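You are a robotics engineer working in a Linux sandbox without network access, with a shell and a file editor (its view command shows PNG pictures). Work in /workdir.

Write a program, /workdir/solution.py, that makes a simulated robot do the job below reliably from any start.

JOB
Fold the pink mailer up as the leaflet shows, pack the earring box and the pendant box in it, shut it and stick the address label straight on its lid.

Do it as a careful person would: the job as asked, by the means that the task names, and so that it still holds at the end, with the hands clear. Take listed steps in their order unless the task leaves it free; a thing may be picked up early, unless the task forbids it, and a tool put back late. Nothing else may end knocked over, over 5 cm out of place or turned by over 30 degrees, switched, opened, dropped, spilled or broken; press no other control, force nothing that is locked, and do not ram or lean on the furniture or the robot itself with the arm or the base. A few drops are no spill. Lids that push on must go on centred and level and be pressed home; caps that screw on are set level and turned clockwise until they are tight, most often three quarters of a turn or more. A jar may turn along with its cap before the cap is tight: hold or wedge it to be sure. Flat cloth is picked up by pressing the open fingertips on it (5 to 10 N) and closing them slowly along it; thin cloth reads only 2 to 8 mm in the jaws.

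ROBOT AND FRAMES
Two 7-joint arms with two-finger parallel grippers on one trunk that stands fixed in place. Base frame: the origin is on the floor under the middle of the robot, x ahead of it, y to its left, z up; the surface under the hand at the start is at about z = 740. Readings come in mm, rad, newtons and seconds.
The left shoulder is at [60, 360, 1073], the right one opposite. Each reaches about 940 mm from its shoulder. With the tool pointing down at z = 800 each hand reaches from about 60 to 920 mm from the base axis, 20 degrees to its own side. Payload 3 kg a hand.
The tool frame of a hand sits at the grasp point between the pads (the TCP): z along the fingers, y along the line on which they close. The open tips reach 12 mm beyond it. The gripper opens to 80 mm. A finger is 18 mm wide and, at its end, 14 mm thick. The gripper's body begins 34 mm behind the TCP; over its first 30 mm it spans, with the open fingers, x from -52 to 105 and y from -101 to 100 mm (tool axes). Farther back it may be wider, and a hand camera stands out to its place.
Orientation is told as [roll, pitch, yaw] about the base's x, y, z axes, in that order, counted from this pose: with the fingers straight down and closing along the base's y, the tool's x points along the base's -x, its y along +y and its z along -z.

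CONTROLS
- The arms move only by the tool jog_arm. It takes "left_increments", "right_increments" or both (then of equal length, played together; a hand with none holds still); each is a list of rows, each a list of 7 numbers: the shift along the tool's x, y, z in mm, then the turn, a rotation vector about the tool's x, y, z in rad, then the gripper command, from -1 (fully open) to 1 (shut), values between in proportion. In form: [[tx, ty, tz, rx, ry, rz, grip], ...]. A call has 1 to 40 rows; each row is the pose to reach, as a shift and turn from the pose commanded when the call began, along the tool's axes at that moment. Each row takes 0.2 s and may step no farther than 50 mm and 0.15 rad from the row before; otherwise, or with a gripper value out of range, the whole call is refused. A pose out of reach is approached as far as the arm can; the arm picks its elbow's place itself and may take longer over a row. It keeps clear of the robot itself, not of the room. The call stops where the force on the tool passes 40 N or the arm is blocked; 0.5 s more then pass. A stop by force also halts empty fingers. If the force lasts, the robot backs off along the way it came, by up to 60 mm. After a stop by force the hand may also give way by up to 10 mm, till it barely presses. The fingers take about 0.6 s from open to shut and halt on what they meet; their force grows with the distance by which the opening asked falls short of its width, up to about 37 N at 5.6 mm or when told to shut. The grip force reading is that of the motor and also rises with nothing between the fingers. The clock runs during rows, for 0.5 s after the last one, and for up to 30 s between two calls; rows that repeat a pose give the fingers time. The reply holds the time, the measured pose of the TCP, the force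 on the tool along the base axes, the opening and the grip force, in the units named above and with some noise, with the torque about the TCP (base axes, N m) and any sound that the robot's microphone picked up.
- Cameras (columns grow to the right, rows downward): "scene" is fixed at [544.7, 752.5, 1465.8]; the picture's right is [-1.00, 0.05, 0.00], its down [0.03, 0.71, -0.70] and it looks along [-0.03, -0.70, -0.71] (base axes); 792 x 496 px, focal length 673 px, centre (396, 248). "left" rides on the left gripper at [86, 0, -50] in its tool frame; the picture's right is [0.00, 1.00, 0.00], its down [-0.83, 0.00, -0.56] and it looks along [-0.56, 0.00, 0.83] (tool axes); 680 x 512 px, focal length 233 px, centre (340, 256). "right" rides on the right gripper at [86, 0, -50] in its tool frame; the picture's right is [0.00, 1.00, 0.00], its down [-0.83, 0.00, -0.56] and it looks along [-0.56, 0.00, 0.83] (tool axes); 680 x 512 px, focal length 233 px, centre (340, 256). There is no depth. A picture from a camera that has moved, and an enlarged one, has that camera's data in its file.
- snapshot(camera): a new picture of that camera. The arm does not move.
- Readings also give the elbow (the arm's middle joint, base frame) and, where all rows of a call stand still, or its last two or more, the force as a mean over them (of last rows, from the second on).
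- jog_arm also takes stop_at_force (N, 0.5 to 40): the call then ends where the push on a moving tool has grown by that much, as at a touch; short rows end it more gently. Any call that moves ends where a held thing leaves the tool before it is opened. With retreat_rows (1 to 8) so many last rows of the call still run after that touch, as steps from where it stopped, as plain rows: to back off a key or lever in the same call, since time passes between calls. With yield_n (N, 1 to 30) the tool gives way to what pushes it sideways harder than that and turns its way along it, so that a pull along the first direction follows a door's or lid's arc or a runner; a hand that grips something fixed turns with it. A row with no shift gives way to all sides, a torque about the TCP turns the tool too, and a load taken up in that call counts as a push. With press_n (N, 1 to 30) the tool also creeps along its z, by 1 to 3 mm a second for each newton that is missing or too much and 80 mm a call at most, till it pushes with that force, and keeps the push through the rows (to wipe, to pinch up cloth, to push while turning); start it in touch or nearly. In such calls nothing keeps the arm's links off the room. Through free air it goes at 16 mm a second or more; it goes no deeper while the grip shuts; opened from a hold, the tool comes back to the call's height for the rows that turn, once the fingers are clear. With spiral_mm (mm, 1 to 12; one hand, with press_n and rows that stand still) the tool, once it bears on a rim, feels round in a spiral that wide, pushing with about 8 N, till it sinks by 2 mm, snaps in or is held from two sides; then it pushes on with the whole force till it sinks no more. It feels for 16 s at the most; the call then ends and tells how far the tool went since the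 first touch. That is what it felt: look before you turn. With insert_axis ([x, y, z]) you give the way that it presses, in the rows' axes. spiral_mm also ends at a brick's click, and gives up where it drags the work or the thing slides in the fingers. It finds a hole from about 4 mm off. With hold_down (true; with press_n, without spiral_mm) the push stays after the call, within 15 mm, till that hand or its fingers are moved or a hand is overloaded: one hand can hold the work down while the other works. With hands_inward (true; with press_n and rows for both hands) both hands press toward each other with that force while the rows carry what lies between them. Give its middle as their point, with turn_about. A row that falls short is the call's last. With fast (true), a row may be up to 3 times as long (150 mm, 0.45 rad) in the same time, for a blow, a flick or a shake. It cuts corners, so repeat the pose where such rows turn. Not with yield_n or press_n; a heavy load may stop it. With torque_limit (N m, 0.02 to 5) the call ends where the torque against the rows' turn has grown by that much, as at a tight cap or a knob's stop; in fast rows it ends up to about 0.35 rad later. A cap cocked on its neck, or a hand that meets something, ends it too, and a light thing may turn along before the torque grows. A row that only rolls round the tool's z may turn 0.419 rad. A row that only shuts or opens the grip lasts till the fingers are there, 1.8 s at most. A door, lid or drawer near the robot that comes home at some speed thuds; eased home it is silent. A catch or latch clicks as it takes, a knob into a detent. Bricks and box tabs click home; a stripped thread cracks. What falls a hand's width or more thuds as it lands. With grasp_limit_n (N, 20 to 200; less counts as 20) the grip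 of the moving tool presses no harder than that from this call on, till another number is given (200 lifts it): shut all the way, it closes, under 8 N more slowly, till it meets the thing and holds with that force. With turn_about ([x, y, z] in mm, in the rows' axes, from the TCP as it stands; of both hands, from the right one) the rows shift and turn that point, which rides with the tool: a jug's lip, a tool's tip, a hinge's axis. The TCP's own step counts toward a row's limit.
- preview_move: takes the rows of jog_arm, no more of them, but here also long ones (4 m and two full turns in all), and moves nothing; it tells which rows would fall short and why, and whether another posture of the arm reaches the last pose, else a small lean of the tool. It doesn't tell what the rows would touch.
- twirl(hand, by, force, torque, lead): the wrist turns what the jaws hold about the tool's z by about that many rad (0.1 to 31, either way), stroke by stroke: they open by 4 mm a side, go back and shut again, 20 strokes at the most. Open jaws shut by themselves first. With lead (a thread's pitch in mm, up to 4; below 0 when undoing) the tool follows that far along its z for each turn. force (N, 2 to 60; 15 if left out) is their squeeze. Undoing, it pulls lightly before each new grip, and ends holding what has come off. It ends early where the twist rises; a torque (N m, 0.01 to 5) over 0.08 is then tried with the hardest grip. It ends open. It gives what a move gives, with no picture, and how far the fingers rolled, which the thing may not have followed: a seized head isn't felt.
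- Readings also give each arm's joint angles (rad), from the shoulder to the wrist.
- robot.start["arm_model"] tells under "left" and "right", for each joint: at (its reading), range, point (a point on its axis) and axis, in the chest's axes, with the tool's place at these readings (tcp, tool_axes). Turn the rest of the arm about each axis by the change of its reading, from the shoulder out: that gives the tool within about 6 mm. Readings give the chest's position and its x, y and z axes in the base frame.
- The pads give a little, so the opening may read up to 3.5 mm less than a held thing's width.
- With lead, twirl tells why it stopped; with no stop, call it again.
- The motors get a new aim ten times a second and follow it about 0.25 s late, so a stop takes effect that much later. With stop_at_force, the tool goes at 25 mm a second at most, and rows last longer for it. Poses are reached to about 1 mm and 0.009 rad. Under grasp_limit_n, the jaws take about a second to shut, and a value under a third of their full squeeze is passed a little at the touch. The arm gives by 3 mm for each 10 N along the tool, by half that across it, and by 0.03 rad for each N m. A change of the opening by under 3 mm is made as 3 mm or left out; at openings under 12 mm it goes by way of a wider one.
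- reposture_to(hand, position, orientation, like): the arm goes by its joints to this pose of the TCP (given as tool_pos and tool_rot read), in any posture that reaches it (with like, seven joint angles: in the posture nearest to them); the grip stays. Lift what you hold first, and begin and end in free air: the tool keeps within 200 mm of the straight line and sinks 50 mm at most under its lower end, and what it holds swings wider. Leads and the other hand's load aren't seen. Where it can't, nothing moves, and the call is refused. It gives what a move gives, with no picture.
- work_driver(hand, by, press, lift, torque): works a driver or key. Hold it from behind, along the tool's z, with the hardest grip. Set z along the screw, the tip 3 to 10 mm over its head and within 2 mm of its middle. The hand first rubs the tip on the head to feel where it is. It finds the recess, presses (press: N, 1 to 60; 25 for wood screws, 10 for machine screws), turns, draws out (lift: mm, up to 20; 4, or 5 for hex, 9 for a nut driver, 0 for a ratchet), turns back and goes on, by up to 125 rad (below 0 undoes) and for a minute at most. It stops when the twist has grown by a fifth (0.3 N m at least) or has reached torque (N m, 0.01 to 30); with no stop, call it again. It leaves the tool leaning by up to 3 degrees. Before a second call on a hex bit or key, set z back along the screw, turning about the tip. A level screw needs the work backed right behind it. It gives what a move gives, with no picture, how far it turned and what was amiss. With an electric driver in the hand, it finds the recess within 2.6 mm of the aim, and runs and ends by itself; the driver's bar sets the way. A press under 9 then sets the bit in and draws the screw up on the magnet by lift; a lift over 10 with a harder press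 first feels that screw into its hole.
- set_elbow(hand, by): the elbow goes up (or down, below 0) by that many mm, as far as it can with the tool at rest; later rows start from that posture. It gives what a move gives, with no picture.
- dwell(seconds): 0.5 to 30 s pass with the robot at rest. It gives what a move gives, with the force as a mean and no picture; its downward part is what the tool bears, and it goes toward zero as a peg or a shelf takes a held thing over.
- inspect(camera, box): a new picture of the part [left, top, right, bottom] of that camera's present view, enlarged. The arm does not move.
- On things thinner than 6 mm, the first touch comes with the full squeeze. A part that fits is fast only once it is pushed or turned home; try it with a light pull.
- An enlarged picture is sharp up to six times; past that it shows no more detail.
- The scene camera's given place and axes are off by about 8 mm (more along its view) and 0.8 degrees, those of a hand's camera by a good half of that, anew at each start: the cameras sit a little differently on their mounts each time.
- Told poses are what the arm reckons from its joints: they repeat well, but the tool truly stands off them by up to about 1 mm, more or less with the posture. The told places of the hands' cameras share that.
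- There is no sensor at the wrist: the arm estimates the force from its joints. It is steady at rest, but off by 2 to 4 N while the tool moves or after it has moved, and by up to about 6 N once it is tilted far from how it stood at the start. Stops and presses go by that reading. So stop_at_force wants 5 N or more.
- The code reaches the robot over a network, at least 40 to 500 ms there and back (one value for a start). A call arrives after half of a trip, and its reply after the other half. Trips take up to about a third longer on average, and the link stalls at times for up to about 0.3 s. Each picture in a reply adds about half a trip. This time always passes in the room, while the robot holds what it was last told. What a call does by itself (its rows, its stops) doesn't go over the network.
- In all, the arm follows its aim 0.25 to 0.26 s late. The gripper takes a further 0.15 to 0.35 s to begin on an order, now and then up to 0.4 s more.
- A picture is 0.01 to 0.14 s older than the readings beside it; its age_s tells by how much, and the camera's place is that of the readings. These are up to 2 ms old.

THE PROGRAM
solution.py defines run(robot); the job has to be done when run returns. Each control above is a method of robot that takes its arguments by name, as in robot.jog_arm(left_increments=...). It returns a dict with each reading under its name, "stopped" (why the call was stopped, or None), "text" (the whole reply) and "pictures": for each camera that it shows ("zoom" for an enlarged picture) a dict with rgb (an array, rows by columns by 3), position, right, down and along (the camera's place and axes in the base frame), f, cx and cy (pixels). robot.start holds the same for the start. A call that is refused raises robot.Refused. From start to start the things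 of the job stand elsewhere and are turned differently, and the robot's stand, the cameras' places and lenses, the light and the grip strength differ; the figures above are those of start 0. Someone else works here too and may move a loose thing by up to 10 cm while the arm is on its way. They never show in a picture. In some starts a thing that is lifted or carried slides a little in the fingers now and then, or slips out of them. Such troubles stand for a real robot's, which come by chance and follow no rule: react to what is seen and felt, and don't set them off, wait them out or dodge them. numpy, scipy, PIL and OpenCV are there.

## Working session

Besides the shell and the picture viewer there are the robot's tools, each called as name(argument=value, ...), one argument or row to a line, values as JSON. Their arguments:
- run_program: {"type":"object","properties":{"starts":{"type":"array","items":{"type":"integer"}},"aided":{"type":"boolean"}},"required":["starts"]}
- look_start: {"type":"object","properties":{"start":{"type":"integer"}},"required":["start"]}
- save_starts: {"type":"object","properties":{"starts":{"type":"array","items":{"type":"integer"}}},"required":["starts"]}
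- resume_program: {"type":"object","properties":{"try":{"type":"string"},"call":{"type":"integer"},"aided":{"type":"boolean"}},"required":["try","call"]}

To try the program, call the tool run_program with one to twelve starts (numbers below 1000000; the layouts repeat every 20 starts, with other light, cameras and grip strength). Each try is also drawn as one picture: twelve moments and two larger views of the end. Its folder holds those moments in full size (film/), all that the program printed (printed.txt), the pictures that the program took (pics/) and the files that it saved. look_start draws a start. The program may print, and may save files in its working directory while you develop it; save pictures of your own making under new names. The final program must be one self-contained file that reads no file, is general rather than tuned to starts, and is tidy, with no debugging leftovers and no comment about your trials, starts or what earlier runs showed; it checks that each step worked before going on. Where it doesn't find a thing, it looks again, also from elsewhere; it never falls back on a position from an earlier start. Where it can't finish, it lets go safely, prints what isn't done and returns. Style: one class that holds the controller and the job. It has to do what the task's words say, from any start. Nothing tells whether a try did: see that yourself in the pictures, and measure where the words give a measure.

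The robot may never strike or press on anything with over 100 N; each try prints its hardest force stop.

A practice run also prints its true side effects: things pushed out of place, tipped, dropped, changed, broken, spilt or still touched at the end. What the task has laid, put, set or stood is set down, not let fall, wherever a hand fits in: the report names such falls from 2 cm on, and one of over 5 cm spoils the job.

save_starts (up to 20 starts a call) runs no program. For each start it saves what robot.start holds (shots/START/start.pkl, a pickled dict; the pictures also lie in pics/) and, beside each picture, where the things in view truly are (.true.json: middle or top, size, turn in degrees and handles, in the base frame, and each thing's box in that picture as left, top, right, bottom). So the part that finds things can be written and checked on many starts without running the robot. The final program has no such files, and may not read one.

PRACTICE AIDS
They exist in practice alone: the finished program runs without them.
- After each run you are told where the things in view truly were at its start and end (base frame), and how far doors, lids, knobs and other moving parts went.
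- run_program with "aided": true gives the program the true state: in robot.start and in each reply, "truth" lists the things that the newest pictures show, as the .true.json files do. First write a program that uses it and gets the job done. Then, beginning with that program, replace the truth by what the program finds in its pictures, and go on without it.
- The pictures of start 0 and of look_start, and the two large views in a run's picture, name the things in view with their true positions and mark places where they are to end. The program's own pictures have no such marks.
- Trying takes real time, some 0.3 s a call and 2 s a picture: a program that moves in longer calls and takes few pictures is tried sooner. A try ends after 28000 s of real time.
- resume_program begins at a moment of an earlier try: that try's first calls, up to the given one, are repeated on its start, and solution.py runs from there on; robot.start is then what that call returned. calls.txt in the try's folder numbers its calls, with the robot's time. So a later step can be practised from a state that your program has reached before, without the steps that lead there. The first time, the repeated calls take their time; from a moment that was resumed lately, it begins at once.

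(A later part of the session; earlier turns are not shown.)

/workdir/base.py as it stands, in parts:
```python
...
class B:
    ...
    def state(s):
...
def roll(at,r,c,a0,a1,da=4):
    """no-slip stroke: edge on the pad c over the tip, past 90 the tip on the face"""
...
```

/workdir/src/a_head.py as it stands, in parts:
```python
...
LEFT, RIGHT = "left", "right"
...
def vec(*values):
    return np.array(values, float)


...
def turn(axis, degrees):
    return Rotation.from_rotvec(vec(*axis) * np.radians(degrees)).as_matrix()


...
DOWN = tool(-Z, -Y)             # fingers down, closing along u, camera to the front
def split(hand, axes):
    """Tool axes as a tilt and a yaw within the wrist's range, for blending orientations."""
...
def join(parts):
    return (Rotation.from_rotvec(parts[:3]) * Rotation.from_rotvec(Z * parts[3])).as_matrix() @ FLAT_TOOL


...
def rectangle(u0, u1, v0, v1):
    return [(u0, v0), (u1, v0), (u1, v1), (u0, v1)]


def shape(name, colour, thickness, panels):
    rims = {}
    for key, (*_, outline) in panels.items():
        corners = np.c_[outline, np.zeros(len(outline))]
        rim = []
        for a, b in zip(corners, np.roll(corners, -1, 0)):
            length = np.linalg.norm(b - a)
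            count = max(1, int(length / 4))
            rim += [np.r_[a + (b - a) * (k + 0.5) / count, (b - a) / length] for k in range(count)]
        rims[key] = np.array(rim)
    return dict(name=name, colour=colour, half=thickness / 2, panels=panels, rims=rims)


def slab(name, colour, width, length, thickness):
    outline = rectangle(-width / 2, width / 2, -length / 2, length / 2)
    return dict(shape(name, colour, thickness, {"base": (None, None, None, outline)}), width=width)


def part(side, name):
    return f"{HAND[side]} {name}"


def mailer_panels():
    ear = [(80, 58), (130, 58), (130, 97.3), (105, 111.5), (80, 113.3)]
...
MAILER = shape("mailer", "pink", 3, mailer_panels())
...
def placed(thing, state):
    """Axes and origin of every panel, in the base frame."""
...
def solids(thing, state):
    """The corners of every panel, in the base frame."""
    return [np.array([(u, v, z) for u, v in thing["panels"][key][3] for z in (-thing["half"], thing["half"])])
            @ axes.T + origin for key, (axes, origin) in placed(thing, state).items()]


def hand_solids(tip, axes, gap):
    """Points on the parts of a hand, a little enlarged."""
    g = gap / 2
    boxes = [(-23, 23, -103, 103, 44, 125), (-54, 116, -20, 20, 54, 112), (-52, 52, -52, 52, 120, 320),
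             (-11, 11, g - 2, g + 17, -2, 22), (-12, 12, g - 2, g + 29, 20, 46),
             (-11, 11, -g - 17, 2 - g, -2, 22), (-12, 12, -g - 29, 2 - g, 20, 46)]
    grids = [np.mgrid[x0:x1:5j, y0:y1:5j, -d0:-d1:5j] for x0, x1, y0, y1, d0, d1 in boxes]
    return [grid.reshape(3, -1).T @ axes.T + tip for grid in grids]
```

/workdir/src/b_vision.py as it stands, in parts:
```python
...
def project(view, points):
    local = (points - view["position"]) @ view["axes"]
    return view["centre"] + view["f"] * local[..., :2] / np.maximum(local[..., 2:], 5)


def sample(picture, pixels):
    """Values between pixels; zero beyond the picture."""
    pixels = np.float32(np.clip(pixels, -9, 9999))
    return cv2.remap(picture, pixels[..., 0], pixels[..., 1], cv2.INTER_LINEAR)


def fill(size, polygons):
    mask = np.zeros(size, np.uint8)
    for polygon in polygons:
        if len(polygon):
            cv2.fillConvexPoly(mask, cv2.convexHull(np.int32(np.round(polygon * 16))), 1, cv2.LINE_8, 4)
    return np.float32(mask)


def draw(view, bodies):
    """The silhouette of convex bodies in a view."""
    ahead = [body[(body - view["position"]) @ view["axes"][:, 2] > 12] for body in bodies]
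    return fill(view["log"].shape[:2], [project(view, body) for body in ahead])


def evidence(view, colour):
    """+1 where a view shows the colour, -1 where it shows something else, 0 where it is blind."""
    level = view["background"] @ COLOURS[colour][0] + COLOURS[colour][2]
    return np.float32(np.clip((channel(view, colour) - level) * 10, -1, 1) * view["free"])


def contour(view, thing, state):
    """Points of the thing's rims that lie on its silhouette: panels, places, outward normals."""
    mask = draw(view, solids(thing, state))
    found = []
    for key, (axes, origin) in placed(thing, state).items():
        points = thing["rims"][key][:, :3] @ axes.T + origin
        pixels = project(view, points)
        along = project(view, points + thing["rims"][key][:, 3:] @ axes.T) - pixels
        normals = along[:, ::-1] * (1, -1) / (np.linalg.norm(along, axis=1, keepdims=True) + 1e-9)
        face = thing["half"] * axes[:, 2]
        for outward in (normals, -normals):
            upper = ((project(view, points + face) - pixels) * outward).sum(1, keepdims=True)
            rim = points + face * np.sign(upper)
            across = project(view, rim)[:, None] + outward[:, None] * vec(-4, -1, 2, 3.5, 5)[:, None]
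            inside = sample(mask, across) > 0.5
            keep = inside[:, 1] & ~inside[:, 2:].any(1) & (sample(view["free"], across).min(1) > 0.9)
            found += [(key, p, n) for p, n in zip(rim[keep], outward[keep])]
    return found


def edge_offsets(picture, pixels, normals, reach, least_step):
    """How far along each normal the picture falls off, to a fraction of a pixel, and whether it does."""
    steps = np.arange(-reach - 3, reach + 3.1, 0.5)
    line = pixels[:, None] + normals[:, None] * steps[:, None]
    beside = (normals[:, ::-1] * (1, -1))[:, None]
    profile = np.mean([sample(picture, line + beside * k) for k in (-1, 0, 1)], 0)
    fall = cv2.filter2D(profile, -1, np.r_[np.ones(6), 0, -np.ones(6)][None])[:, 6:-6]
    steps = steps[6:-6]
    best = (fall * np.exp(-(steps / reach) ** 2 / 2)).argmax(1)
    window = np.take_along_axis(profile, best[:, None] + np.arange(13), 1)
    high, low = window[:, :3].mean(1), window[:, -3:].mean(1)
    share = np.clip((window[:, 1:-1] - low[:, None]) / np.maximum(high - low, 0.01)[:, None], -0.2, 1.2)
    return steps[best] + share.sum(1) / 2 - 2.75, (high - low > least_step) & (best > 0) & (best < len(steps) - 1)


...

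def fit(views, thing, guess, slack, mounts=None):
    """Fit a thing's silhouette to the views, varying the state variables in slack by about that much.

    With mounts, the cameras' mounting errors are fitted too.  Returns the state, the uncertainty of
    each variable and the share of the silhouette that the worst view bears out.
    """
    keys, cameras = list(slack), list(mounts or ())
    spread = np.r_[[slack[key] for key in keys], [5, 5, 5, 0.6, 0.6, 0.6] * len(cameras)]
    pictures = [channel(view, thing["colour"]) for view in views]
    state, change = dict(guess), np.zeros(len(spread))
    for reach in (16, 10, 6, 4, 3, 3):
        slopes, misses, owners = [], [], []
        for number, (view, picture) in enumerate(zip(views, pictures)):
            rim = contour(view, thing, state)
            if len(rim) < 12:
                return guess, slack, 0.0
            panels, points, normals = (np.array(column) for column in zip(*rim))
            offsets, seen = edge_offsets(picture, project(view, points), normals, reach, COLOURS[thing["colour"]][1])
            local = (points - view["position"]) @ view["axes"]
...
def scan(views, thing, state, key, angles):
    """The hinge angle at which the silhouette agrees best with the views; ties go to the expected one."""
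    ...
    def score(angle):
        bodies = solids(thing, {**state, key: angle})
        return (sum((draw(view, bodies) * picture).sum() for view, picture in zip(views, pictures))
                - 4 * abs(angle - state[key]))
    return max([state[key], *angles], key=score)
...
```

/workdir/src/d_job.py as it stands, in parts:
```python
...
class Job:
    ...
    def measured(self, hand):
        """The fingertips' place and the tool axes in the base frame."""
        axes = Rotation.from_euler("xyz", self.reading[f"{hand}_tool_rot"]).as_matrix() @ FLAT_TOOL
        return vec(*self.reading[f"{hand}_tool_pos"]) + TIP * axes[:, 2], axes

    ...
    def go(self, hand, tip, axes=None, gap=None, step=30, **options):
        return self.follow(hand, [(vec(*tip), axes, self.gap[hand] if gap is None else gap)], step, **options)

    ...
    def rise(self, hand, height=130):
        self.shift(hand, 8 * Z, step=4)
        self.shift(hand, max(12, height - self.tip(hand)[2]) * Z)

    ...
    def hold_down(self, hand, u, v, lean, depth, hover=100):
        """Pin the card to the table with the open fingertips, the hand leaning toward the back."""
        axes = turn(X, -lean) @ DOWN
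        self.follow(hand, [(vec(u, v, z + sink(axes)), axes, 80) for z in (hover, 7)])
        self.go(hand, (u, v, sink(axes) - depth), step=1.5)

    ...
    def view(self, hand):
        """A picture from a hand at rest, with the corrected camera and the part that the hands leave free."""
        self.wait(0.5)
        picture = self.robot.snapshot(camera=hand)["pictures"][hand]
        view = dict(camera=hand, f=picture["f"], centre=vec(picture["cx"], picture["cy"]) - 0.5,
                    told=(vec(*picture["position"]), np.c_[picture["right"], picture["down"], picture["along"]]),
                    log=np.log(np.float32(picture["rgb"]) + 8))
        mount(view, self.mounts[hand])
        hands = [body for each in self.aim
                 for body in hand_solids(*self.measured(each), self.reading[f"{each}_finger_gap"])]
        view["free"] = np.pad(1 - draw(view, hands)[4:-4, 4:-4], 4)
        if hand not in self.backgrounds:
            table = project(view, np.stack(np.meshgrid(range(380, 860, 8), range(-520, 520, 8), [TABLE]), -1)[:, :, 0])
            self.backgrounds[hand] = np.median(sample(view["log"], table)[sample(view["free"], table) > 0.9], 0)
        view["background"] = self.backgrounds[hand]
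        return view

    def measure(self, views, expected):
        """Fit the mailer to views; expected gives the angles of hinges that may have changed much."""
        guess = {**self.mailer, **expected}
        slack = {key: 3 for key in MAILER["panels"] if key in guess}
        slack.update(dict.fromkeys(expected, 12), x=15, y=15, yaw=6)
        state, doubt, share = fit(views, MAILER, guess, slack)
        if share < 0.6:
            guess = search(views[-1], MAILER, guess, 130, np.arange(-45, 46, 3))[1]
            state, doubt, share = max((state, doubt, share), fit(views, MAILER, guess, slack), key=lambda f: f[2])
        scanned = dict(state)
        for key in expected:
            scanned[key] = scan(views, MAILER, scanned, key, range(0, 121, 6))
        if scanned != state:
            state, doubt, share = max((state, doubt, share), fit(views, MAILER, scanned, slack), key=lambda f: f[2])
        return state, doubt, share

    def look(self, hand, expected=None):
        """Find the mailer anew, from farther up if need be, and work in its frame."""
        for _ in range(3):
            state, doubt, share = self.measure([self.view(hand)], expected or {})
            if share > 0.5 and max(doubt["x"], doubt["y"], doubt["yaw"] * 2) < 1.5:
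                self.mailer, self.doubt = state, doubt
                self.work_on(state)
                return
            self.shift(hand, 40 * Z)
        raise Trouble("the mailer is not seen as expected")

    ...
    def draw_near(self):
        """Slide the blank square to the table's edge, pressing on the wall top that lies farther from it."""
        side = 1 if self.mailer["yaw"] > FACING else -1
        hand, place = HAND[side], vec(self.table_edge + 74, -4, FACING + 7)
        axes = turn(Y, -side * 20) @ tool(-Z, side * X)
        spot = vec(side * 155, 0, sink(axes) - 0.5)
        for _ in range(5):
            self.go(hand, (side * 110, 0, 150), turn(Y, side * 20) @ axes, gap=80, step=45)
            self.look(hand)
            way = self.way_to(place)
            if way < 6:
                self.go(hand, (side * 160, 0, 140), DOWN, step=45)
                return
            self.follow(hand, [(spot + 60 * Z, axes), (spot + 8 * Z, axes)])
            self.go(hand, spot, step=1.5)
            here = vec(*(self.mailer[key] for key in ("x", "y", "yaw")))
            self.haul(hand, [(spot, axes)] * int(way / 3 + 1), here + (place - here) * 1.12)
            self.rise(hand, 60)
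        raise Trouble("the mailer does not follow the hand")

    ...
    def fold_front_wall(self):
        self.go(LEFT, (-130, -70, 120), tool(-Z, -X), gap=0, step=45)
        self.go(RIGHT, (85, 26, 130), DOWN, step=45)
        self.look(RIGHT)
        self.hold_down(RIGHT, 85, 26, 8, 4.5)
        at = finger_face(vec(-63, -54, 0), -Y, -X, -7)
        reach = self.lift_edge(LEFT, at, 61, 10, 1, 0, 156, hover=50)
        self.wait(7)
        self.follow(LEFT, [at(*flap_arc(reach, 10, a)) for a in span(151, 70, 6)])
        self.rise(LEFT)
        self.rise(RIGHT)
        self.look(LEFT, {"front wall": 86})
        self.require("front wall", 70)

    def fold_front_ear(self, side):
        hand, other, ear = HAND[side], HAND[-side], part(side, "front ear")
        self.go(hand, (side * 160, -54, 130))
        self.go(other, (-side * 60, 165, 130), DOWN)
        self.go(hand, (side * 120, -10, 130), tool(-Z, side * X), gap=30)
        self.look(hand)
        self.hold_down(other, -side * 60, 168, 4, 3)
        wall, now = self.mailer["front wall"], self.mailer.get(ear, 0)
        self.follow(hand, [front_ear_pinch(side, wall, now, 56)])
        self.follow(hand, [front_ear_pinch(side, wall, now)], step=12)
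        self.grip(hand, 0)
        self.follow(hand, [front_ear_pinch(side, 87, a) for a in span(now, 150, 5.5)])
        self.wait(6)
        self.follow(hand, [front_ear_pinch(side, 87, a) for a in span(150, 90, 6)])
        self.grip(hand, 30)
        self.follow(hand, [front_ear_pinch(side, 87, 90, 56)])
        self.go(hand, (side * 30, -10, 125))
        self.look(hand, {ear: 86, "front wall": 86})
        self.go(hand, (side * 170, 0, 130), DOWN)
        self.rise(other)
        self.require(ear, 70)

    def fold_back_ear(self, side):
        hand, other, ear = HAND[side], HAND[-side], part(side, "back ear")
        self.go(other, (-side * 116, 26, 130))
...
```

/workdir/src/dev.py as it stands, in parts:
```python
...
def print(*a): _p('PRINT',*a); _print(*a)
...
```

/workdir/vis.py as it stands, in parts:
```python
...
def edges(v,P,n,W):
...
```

resume_program(
  try="059_start0",
  call=38,
  aided=true,
)

```text
start 0: the program ran to its end; ended at 163 s after 39 calls; force stops 0; side effects: order box lid is still touched; order box left dust is still touched; picture: runs/061_start0/film.png
truly, at the start (base frame, mm): pink mailer middle [499.0, -15.0, 741.0], turned -111.0 degrees; earring box middle [484.0, 326.0, 760.0], turned -101.0 degrees; pink mailer inside top [503.0, -16.0, 743.0], turned -111.0 degrees; pendant box middle [592.0, 306.0, 760.0], turned -101.0 degrees; address label middle [504.0, -295.0, 815.0], turned -115.0 degrees; order board middle [543.0, 315.0, 745.0], turned -101.0 degrees; label feeder middle [543.0, -313.0, 777.0], turned -115.0 degrees; pink mailer right inner wall middle [436.0, -185.0, 741.0], turned to 0.0 degrees (shut 90.0, open 0.0); pink mailer right wall top middle [447.0, -153.0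, 741.0], turned to 0.0 degrees (shut 90.0, open 0.0); pink mailer right outer wall middle [459.0, -122.0, 741.0], turned to -0.0 degrees (shut 90.0, open 0.0); pink mailer right back ear middle [541.0, -141.0, 741.0], turned to 0.0 degrees (shut 90.0, open 0.0); pink mailer left inner wall middle [563.0, 155.0, 741.0], turned to 0.0 degrees (shut 90.0, open 0.0); pink mailer right front ear middle [385.0, -83.0, 741.0], turned to -0.0 degrees (shut 90.0, open 0.0); pink mailer right lid wing middle [623.0, -162.0, 741.0], turned to 0.0 degrees (shut 90.0, open 0.0); pink mailer left wall top middle [551.0, 124.0, 741.0], turned to 0.0 degrees (shut 90.0, open 0.0); pink mailer back wall middle [579.0, -45.0, 741.0], turned to -0.0 degrees (shut 90.0, open 0.0)
truly, at the end (base frame, mm): pink mailer middle [428.0, -4.0, 742.0], turned -83.0 degrees; earring box middle [484.0, 326.0, 760.0], turned -101.0 degrees; pink mailer inside top [432.0, -4.0, 743.0], turned -83.0 degrees; pendant box middle [592.0, 306.0, 760.0], turned -101.0 degrees; address label middle [504.0, -295.0, 815.0], turned -115.0 degrees; pink mailer left lid wing middle [583.0, 109.0, 741.0], turned to -0.0 degrees (shut 90.0, open 0.0); pink mailer lid middle [594.0, 16.0, 741.0], turned to 0.0 degrees (shut 90.0, open 0.0); pink mailer right front ear middle [405.0, -88.0, 772.0], turned to 87.5 degrees (shut 90.0, open 0.0); pink mailer tuck flap middle [673.0, 25.0, 742.0], turned to 0.0 degrees (shut 90.0, open 0.0); pink mailer left back ear middle [498.0, 109.0, 742.0], turned to 0.0 degrees (shut 90.0, open 0.0); pink mailer back wall middle [512.0, 6.0, 741.0], turned to -0.0 degrees (shut 90.0, open 0.0); pink mailer front wall middle [372.0, -11.0, 772.0], turned to 86.0 degrees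 (shut 90.0, open 0.0); pink mailer right outer wall middle [441.0, -117.0, 742.0], turned to 0.0 degrees (shut 90.0, open 0.0); pink mailer right wall top middle [445.0, -151.0, 742.0], turned to 0.1 degrees (shut 90.0, open 0.0); pink mailer right lid wing middle [606.0, -78.0, 742.0], turned to 0.0 degrees (shut 90.0, open 0.0); pink mailer right back ear middle [523.0, -97.0, 742.0], turned to 0.0 degrees (shut 90.0, open 0.0)
truly, parts that move: pink mailer right inner wall turns from 90 (shut) to 0 (open) degrees: 0 at the start, 0 to 0 on the way, -0 at the end; pink mailer right wall top turns from 90 (shut) to 0 (open) degrees: 0 at the start, 0 to 0.2 on the way, 0.1 at the end; pink mailer right outer wall turns from 90 (shut) to 0 (open) degrees: -0 at the start, -0 to -0 on the way, 0 at the end; pink mailer right back ear turns from 90 (shut) to 0 (open) degrees: 0 at the start, 0 to 0 on the way, 0 at the end; pink mailer left inner wall turns from 90 (shut) to 0 (open) degrees: 0 at the start, 0 to 0 on the way, 0 at the end; pink mailer right front ear turns from 90 (shut) to 0 (open) degrees: -0 at the start, -27.9 to 148.2 on the way, 87.5 at the end; pink mailer right lid wing turns from 90 (shut) to 0 (open) degrees: 0 at the start, 0 to 0 on the way, 0 at the end; pink mailer left wall top turns from 90 (shut) to 0 (open) degrees: 0 at the start, 0 to 0 on the way, -0 at the end
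Could not fold the right front ear in: the right hand falls 41.0 mm short
Not done: fold the right front ear in; fold the right back ear in; fold the left front ear in; fold the left back ear in; crease the left wall; raise the back wall and lock the left wall; turn the right back ear in again; lock the right wall; set the mailer square; pack the pendant box; pack the earring box; fold the tuck flap and the right lid wing; fold the left lid wing; shut the lid; stick the label on; press the label down
```

```bash
cd /workdir; ./lv 61_0; tail -12 runs/061_start0/log.txt | cut -c1-200 | sed 's/  */ /g'
```

```text
=== 2 fold the front wall up #38 t=68
 L#42 fold_front_wall:798 r sh0.94 (425.8,-4.9,-82.5)±0.1 err[-0.2 -0.9 -0.5] tilt0
 L#57 fold_front_wall:806 l sh0.90 (428.9,-4.1,-82.9)±0.4 err[0.9 -0.1 0.1] tilt0 fw*=76±0/87
=== 3 fold the right front ear in #57 t=116
 L#62 fold_front_ear:814 r sh0.81 (428.5,-4.3,-83.2)±0.2 err[0.5 -0.3 -0.2] tilt0 fw=78±1/87
PRINT Could not fold the right front ear in: the right hand falls 41.0 mm short
PRINT Not done: fold the right front ear in; fold the right back ear in; fold the left front ear in; fold the left back ear in; crease the left wall; raise the back wall and lock the left wall; turn t
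mounts {'left': array([1.2, 1.7, -1.5, -0. , 0.4, 0.5]), 'right': array([2.5, -1.2, 0.1, -0.2, -0.5, 0.3])} t=161
 m#74 fold_front_ear:825 r[65.6 -17.4 106.3] e[0. 0. 0.] F[0 0 2] g30.2 oF[-3 -2 15] q4:0.50 right hand out of reach, approached as far as the arm can: row 1 (row 1: the arm would meet the other arm; 
 m#64 hold_down:632,fold_front_ear:815 l[-60. 168. -2.4] e[0.4 0.4 5.9] F[-4 -3 16] g79.8 oF[0 1 2] q2:1.02 
 m#65 fold_front_ear:817 r[120. -74.4 94.4] e[ 0.2 -1. -0.1] F[-1 0 3] g30.5 oF[-4 -3 16] q4:0.20 
 m#66 fold_front_ear:818 r[120. -62.6 39.6] e[ 0.4 -0.2 0.1] F[0 0 2] g30.5 oF[-4 -3 16] q4:0.38 
 m#67 fold_front_ear:819 r[120. -62.6 39.6] e[ 0.7 -0.3 0.5] F[2 0 2] g2.2 oF[-4 -3 16] q4:0.38 
 m#68 fold_front_ear:820 r[ 45.4 -36.5 41.5] e[0.8 0.8 0.9] F[2 5 3] g2.2 oF[-3 -2 15] q4:0.57 
 m#70 fold_front_ear:822 r[ 80. -16.5 42.5] e[0.2 0.5 0.7] F[0 4 3] g2.2 oF[-3 -2 14] q4:0.54 
 m#71 fold_front_ear:823 r[ 80. -16.5 42.5] e[0.1 0. 1. ] F[-1 0 1] g30.2 oF[-3 -2 15] q4:0.54 
 m#72 fold_front_ear:824 r[ 80. -19.4 98.5] e[ 0.8 -0.5 -0.1] F[0 0 0] g30.2 oF[-3 -2 14] q4:0.47 
 m#74 fold_front_ear:825 r[ 65.6 -17.4 106.3] e[0. 0. 0.] F[0 0 2] g30.2 oF[-3 -2 15] q4:0.50 right hand out of reach, approached as far as the arm can: row 1 (row 1: the arm would meet the other arm
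PRINT Could not fold the right front ear in: the right hand falls 41.0 mm short
PRINT Not done: fold the right front ear in; fold the right back ear in; fold the left front ear in; fold the left back ear in; crease the left wall; raise the back wall and lock the left wall; turn t
mounts {'left': array([ 1.2, 1.7, -1.5, -0. , 0.4, 0.5]), 'right': array([ 2.5, -1.2, 0.1, -0.2, -0.5, 0.3])} t=161
```

```bash
cd /workdir; cat > vv.py <<'E'
# offline view tools: v,D=load('61_0',57)
import pickle,glob,sys
exec(''.join(open(f).read() for f in sorted(glob.glob('/workdir/src/[a-d]_*.py'))))
np.set_printoptions(suppress=True,precision=1,linewidth=200)
def rd(r): a,b=r.split('_'); return f'/workdir/runs/{int(a):03d}_start{b}'
def load(r,n):
    D=pickle.load(open(f'{rd(r)}/view{n:04d}.pkl','rb')); v=dict(D['view']); D['rgb']=cv2.imdecode(D['jpg'],1); v['log']=np.log(np.float32(D['rgb'])+8)
    v['free']=np.pad(1-draw(v,[b for (p,g) in D['hands'].values() for b in hand_solids(*p,g)])[4:-4,4:-4],4)
    try: D['expected'],D['fit']=pickle.load(open(f'{rd(r)}/fit{n:04d}.pkl','rb'))
    except Exception: pass
    return v,D
def true(D,base=None):
    st=dict(base or D['fit'][0]); T=D['truth']
    for k in MAILER['panels']:
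        if 'pink mailer '+k in T: st[k]=T['pink mailer '+k]['now']
    return st
def over(v,D,states,thing=MAILER,scale=2,crop=None,gamma=.7):
    im=(255*(D['rgb'][...,::-1]/255.)**gamma).astype(np.uint8); im[v['free']<.5]=im[v['free']<.5]*.75
    im=cv2.resize(im,None,fx=scale,fy=scale,interpolation=cv2.INTER_CUBIC)
    for st,c in zip(states,((0,255,0),(255,80,0),(0,255,255))):
        for k,p,n in contour(v,thing,st): cv2.circle(im,tuple(np.int32((project(v,p)+.5)*scale-.5)),1,c,-1)
    if crop: im=im[crop[1]*scale:crop[3]*scale,crop[0]*scale:crop[2]*scale]
    return im
def save(ims,cols=2,f='/workdir/tmp/o.png'):
    h=max(i.shape[0] for i in ims); w=max(i.shape[1] for i in ims); ims=[np.pad(i,((0,h-i.shape[0]),(0,w-i.shape[1]),(0,0))) for i in ims]
    while len(ims)%cols: ims.append(ims[0]*0)
    cv2.imwrite(f,np.vstack([np.hstack(ims[i:i+cols]) for i in range(0,len(ims),cols)]))
E
cat > /tmp/k.py <<'E'
from vv import *
I=[]
for n in (57,62):
    v,D=load('61_0',n); I.append(over(v,D,[D['fit'][0],true(D)])); print(D['truth'].get('pink mailer front wall'))
save(I,1)
E
./k
```

```text
{'name': 'pink mailer front wall', 'centre': [373.0, -10.0, 772.0], 'moves': 'turns', 'axis': [-0.12, 0.99, 0.0], 'pivot': [375.0, -10.0, 742.0], 'now': 86.7, 'shut_open': [90.0, 0.0]}
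{'name': 'pink mailer front wall', 'centre': [373.0, -10.0, 772.0], 'moves': 'turns', 'axis': [-0.12, 0.99, 0.0], 'pivot': [375.0, -10.0, 742.0], 'now': 86.7, 'shut_open': [90.0, 0.0]}
```

View /workdir/tmp/o.png

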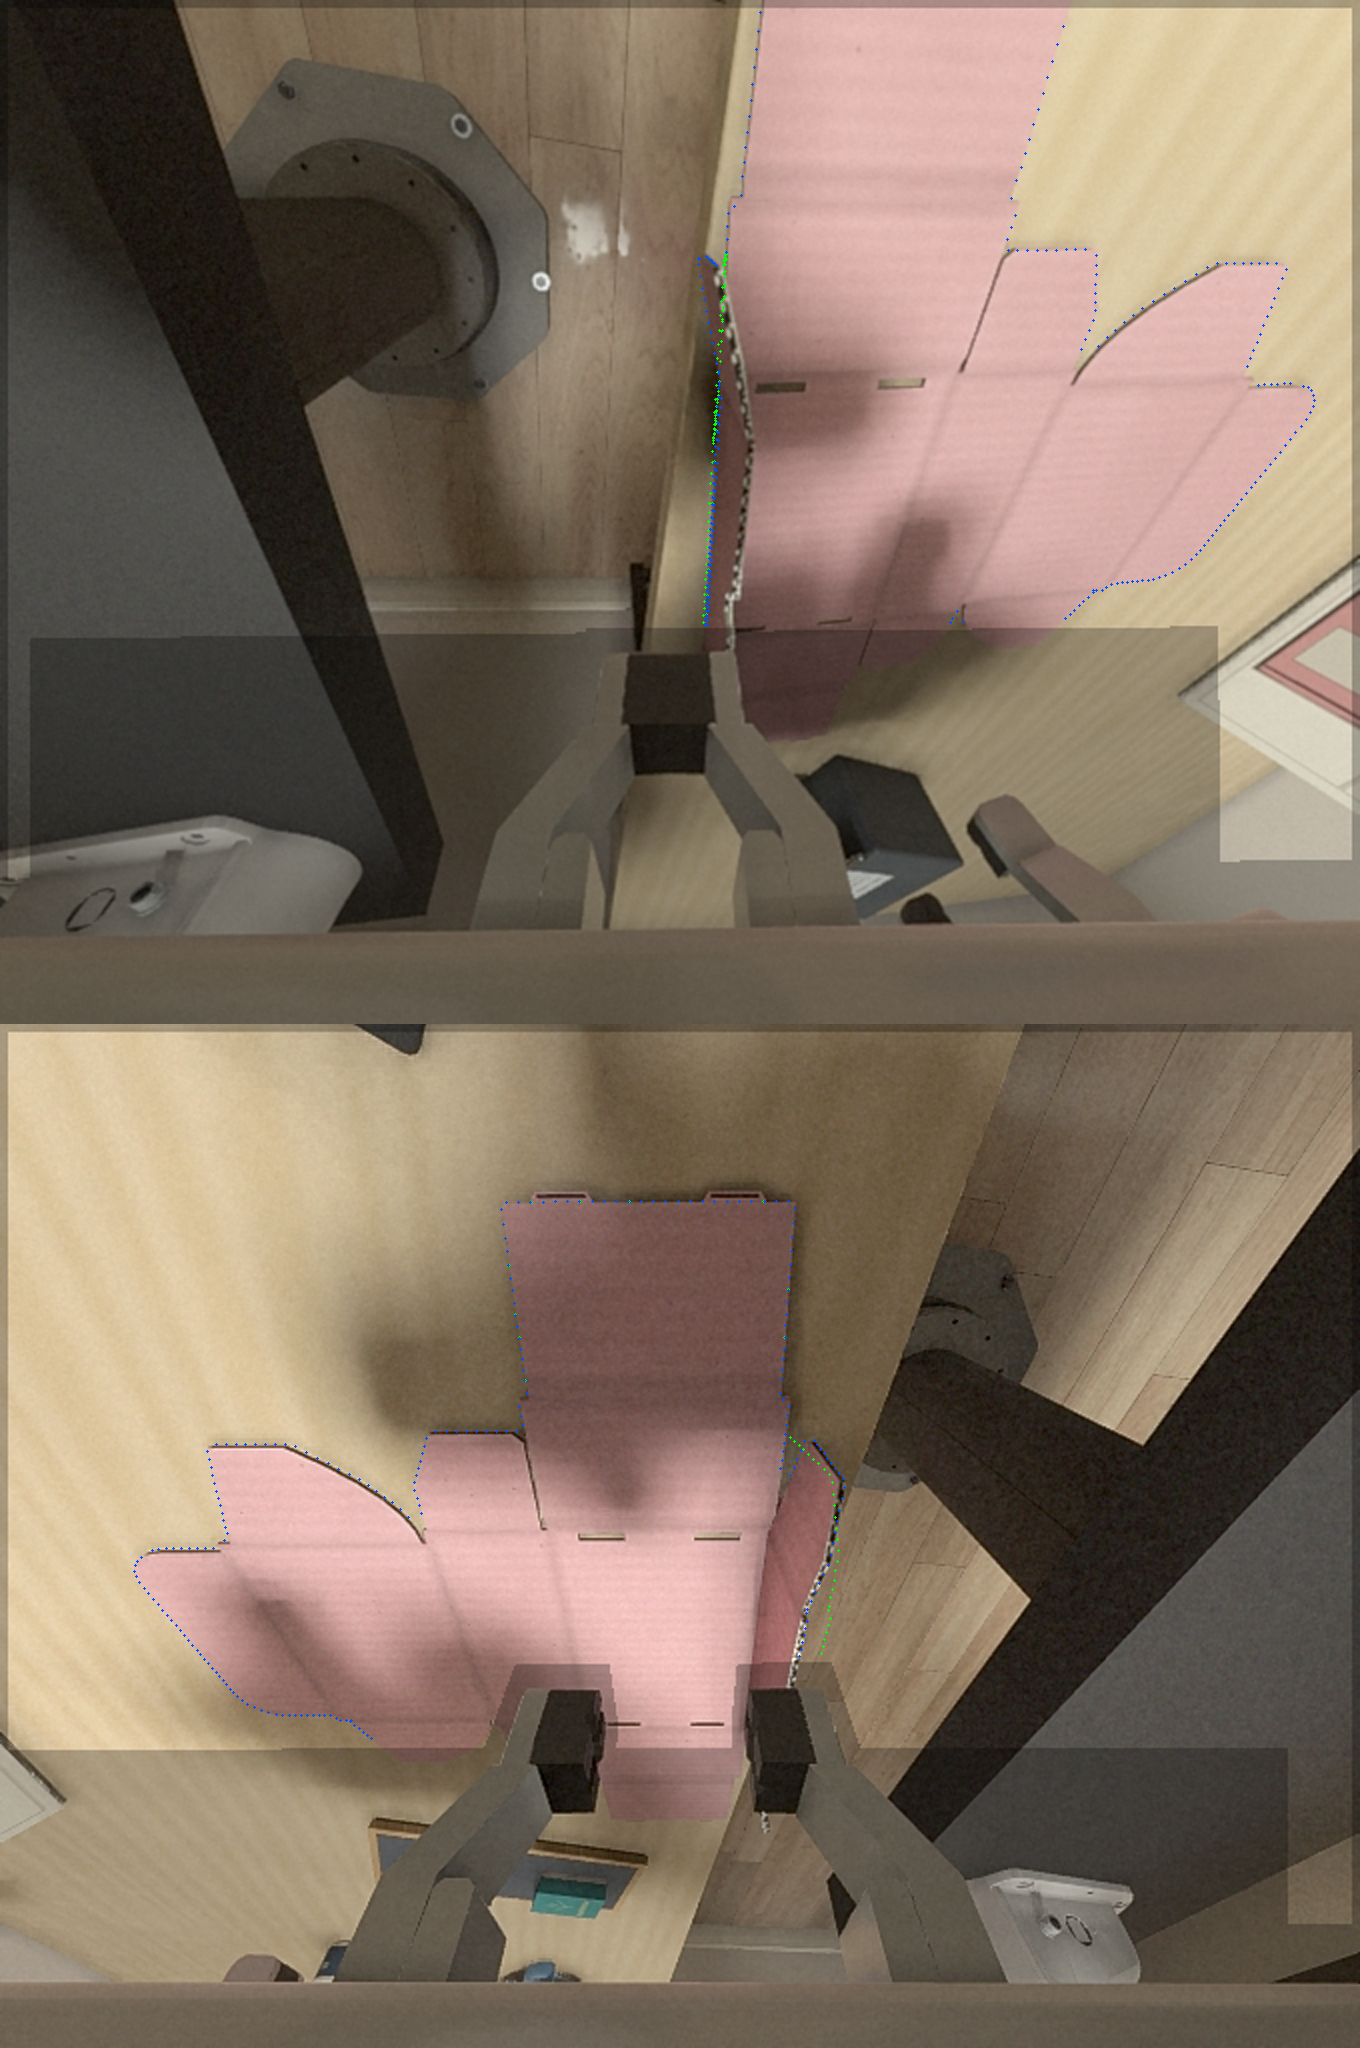

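```bash
cd /workdir; cp -r src tmp/src_v1; python3 - <<'E'
p='src/a_head.py'; s=open(p).read()
a=s.index('def shape('); b=s.index('def part(')
s=s[:a]+'''def shape(name, colour, thickness, panels):
    """Adds each panel's sides, which of them are bare cut edges, and points along them."""
    sides, rims = {}, {}
    for key, (*_, outline) in panels.items():
        hinges = [(point, axis) for other, (parent, point, axis, _) in panels.items() if parent and key in (other, parent)]
        corners = np.c_[outline, np.zeros(len(outline))]
        sides[key], rim = [], []
        for a, b in zip(corners, np.roll(corners, -1, 0)):
            cut = bool(hinges) and all(np.abs(np.cross([a - point, b - point], axis)).max() > 1 for point, axis in hinges)
            length = np.linalg.norm(b - a)
            count = max(1, int(length / 4))
            sides[key].append(cut)
            rim += [np.r_[a + (b - a) * (k + 0.5) / count, (b - a) / length, cut] for k in range(count)]
        rims[key] = np.array(rim)
    return dict(name=name, colour=colour, half=thickness / 2, panels=panels, cuts=sides, rims=rims)


def slab(name, colour, width, length, thickness):
    outline = rectangle(-width / 2, width / 2, -length / 2, length / 2)
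    return dict(shape(name, colour, thickness, {"base": (None, None, None, outline)}), width=width)


'''+s[b:]
a=s.index('def hand_solids')
s=s[:a]+'''def hand_solids(tip, axes, gap):
    """Points on the parts of a hand, a little enlarged: fingers, body, wrist and last the camera's bracket."""
    g = gap / 2
    boxes = [(-11, 11, g - 2, g + 17, -2, 22), (-12, 12, g - 2, g + 29, 20, 46),
             (-11, 11, -g - 17, 2 - g, -2, 22), (-12, 12, -g - 29, 2 - g, 20, 46),
             (-23, 23, -103, 103, 44, 125), (-52, 52, -52, 52, 120, 320), (-54, 116, -20, 20, 54, 112)]
    grids = [np.mgrid[x0:x1:5j, y0:y1:5j, -d0:-d1:5j] for x0, x1, y0, y1, d0, d1 in boxes]
    return [grid.reshape(3, -1).T @ axes.T + tip for grid in grids]


'''
open(p,'w').write(s)

p='src/b_vision.py'; s=open(p).read()
a=s.index('def fill('); b=s.index('def evidence(')
s=s[:a]+'''def fill(size, polygons, values=None):
    """Paint convex polygons in turn."""
    mask = np.zeros(size, np.uint8)
    for polygon, value in zip(polygons, values or [1] * len(polygons)):
        if len(polygon):
            cv2.fillConvexPoly(mask, cv2.convexHull(np.int32(np.round(polygon * 16))), value, cv2.LINE_8, 4)
    return np.float32(mask)


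def draw(view, bodies, values=None):
    """The silhouette of convex bodies in a view."""
    ahead = [body[(body - view["position"]) @ view["axes"][:, 2] > 12] for body in bodies]
    return fill(view["log"].shape[:2], [project(view, body) for body in ahead], values)


def render(view, thing, state):
    """Where a view should show the thing's colour: its panels from far to near, less their cut edges."""
    bodies, values = [], []
    panels = zip(solids(thing, state), thing["cuts"].values())
    for solid, cuts in sorted(panels, key=lambda p: 2 * p[0][:, 2].mean() - np.linalg.norm(p[0].mean(0) - view["position"])):
        near = int((view["position"] - solid[0]) @ (solid[1] - solid[0]) > 0)
        bodies += [np.roll(solid, -2 * k, 0)[:4] for k in range(len(cuts))] + [solid[near::2]]
        values += [int(not cut) for cut in cuts] + [1]
    return draw(view, bodies, values)


'''+s[b:]
a=s.index('def contour('); b=s.index('def edge_offsets(')
s=s[:a]+'''def contour(view, thing, state):
    """Points of the thing's rims at which its colour ends in a view: panels, places, outward normals."""
    mask, found = render(view, thing, state), []
    for key, (axes, origin) in placed(thing, state).items():
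        rims = thing["rims"][key]
        points = rims[:, :3] @ axes.T + origin
        pixels = project(view, points)
        along = project(view, points + rims[:, 3:6] @ axes.T) - pixels
        normals = along[:, ::-1] * (1, -1) / (np.linalg.norm(along, axis=1, keepdims=True) + 1e-9)
        face = thing["half"] * axes[:, 2] * np.sign((view["position"] - origin) @ axes[:, 2])
        for outward in (normals, -normals):
            farther = ((project(view, points + face) - pixels) * outward).sum(1) > 0
            rim = points + face * np.where(farther | (rims[:, 6] > 0), 1, -1)[:, None]
            across = project(view, rim)[:, None] + outward[:, None] * vec(-3, -1.5, 1.5, 3)[:, None]
            inside = sample(mask, across) > 0.5
            keep = inside[:, :2].all(1) & ~inside[:, 2:].any(1) & (sample(view["free"], across).min(1) > 0.9)
            found += [(key, p, n) for p, n in zip(rim[keep], outward[keep])]
    return found


'''+s[b:]
s=s.replace('''def fit(views, thing, guess, slack, mounts=None):''','''def fit(views, thing, guess, slack, mounts=None, reaches=(16, 10, 6, 4, 3, 3)):''').replace("for reach in (16, 10, 6, 4, 3, 3):","for reach in reaches:")
s=s.replace('''        bodies = solids(thing, {**state, key: angle})
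        return (sum((draw(view, bodies) * picture).sum() for view, picture in zip(views, pictures))
                - 4 * abs(angle - state[key]))''','''        agreement = sum((render(view, thing, {**state, key: angle}) * picture).sum() for view, picture in zip(views, pictures))
        return agreement - 2 * abs(angle - state[key])''')
open(p,'w').write(s)

p='src/d_job.py'; s=open(p).read()
s=s.replace('''        hands = [body for each in self.aim
                 for body in hand_solids(*self.measured(each), self.reading[f"{each}_finger_gap"])]
''','''        hands = [body for each in self.aim for body in
                 hand_solids(*self.measured(each), self.reading[f"{each}_finger_gap"])[:5 if each == hand else 7]]
''')
a=s.index('        scanned = dict(state)'); b=s.index('    def look(')
s=s[:a]+'''        state.update(expected)
        for key in expected:
            state[key] = scan(views, MAILER, state, key, range(0, 121, 3))
        return fit(views, MAILER, state, slack, reaches=(5, 4, 3, 3))

'''+s[b:]
s=s.replace('''        self.go(hand, (side * 30, -10, 125))
        self.look(hand, {ear: 86, "front wall": 86})
        self.go(hand, (side * 170, 0, 130), DOWN)
        self.rise(other)
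''','''        self.rise(other)
        self.go(hand, (side * 70, -10, 115))
        self.look(hand, {ear: 86, "front wall": 86})
        self.go(hand, (side * 170, 0, 130), DOWN)
''')
open(p,'w').write(s)
p='vv.py'; s=open(p).read()
s=s.replace("[b for (p,g) in D['hands'].values() for b in hand_solids(*p,g)]","[b for h,(p,g) in D['hands'].items() for b in hand_solids(*p,g)[:5 if h==v['camera'] else 7]]")
s+='''
def remeasure(r,n,mailer=None):
    v,D=load(r,n); j=Job.__new__(Job); j.mailer=mailer or D['mailer']; st,d,sh=j.measure([v],D['expected']); T=D['truth']; t=T.get('pink mailer')
    ab=lambda k:''.join(w[0] for w in k.split()); tr=lambda k:('%.0f'%T['pink mailer '+k]['now'] if 'pink mailer '+k in T else '?')
    print(r,n,D['where'][:28],f"sh{sh:.2f} ±{max(d['x'],d['y']):.1f}",t and vec(st['x'],st['y'],st['yaw'])-(*t['centre'][:2],t['yaw']),*[f"{ab(k)}{'*' if k in D['expected'] else ''}={st[k]:.0f}±{d.get(k,0):.1f}/{tr(k)}" for k in MAILER['panels'] if k in st and (k in D['expected'] or tr(k)!='?' and abs(st[k]-float(tr(k)))>3)])
    return v,D,st
'''
open(p,'w').write(s)
E
cat > /tmp/k.py <<'E'
from vv import *
import time
for r,n in (('59_0',29),('59_0',37),('61_0',42),('61_0',57)):
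    t=time.time(); v,D,st=remeasure(r,n); print(time.time()-t)
v2,D2,st2=remeasure('61_0',62,st)
save([over(v,D,[st],crop=(250,60,680,400)),over(v2,D2,[st2],crop=(50,60,480,400)),cv2.cvtColor(np.uint8(render(v,MAILER,st)*200),cv2.COLOR_GRAY2BGR),cv2.cvtColor(np.uint8(evidence(v,'pink')*100+100),cv2.COLOR_GRAY2BGR)])
E
./k
```

```text
59_0 29 draw_near:762 sh0.96 ±0.1 [-0.1  0.4  0.4]
0.08265805244445801
59_0 37 draw_near:762 sh0.79 ±0.1 [-0.1  0.1 -0.4]
0.07892036437988281
61_0 42 fold_front_wall:798 sh0.88 ±0.1 [-0.1 -0.8 -0.5]
0.07650995254516602
61_0 57 fold_front_wall:806 sh0.87 ±0.2 [ 0.1  0.9 -0.1] fw*=86±0.2/87
0.18250346183776855
61_0 62 fold_front_ear:814 sh0.87 ±0.2 [ 0.5 -0.7 -0.3]
```

View /workdir/tmp/o.png

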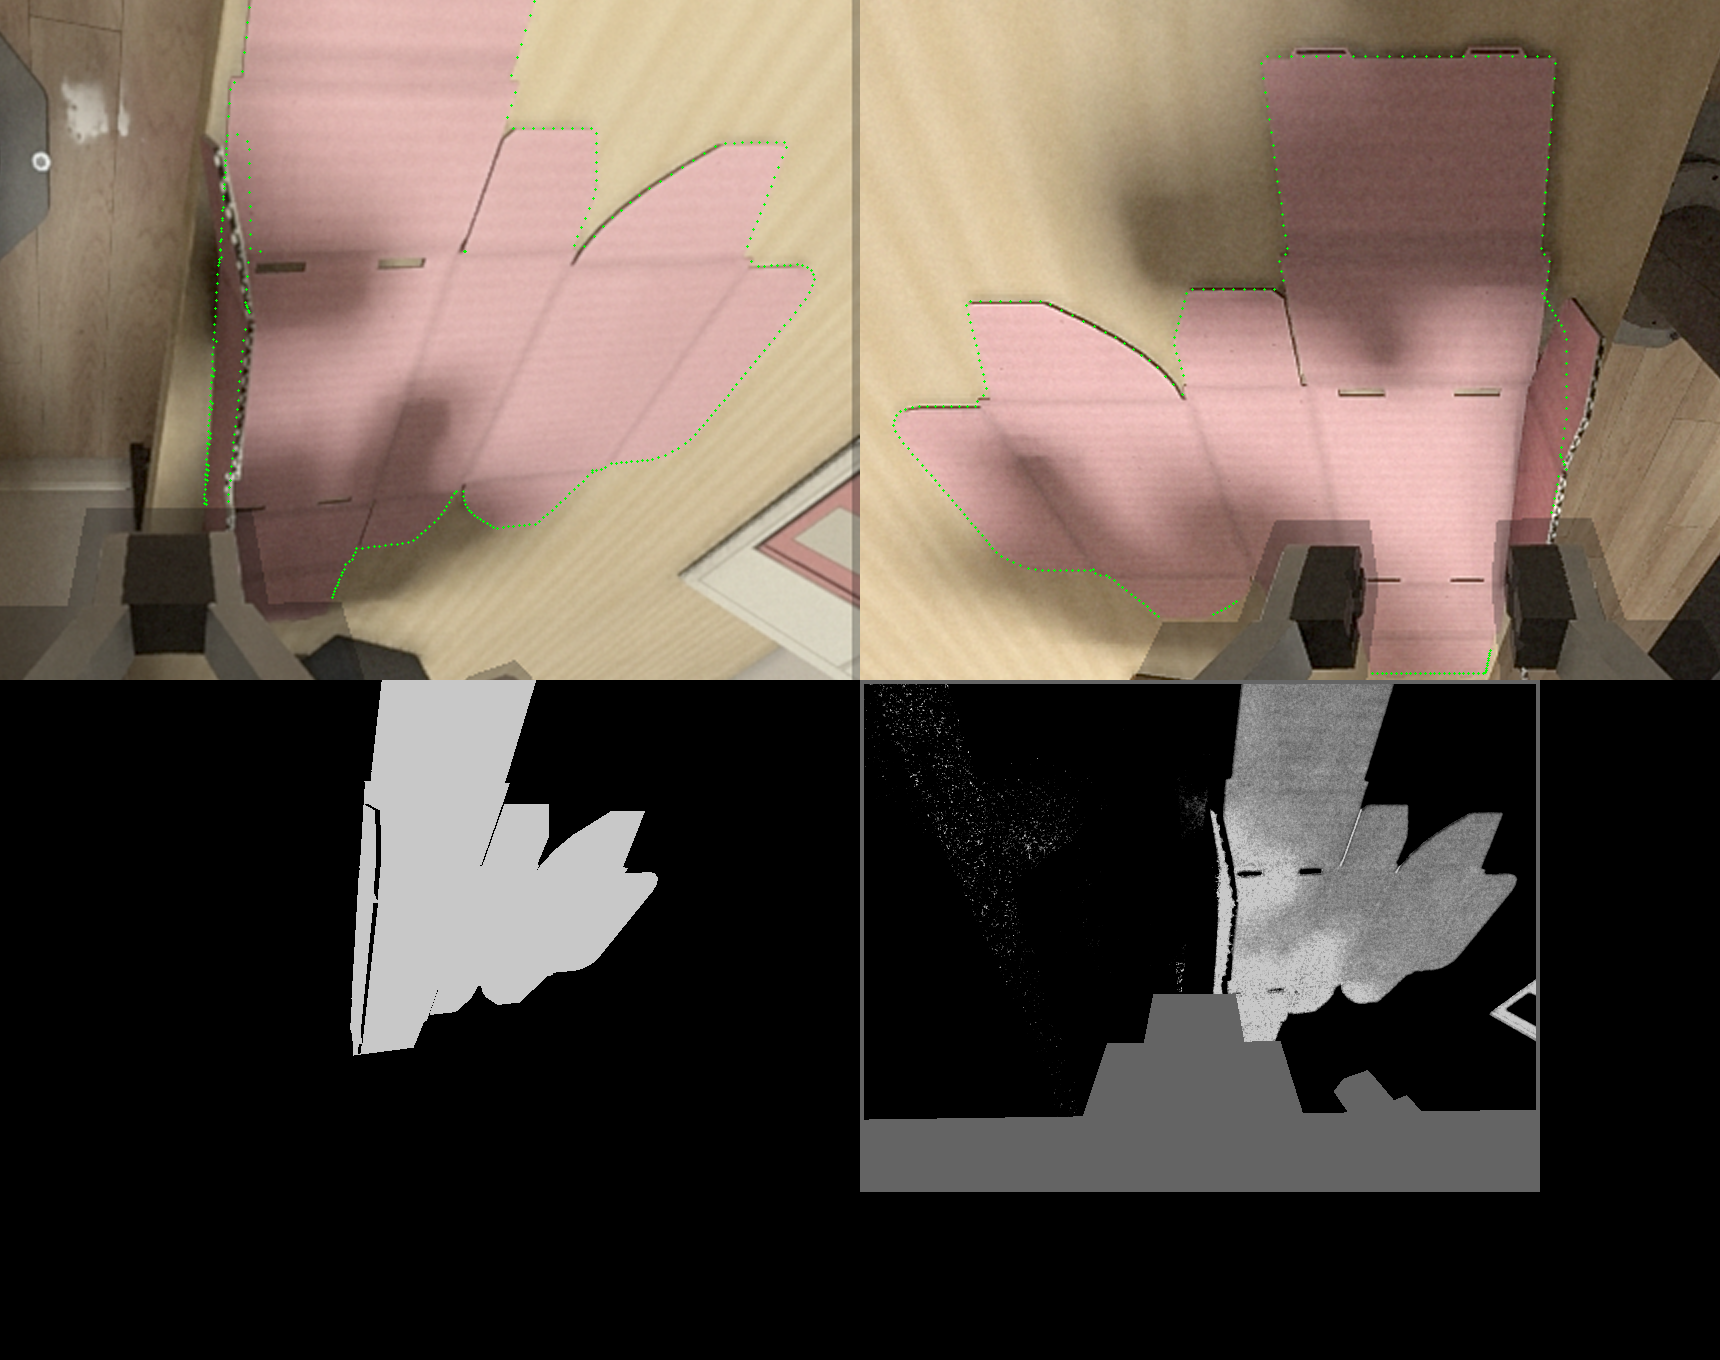

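```bash
cd /workdir; python3 - <<'E'
p='src/d_job.py'; s=open(p).read()
s=s.replace("scan(views, MAILER, state, key, range(0, 121, 3))","scan(views, MAILER, state, key, state[key] + np.arange(-60, 40, 3))")
s=s.replace('''self.look(LEFT, {"front wall": 86})''','''self.look(LEFT, {"front wall": 86, "left front ear": -15, "right front ear": -15})''')
s=s.replace('''gap=30)
        self.look(hand)
        self.hold_down(other, -side * 60, 168, 4, 3)
        wall, now = self.mailer["front wall"], self.mailer.get(ear, 0)''','''gap=36)
        self.look(hand, {ear: self.mailer[ear]})
        self.hold_down(other, -side * 60, 168, 4, 3)
        wall, now = self.mailer["front wall"], self.mailer[ear]''')
open(p,'w').write(s)
E
./mk2 59_0 2 19
```

```text
resume 059_start0 call 38
```

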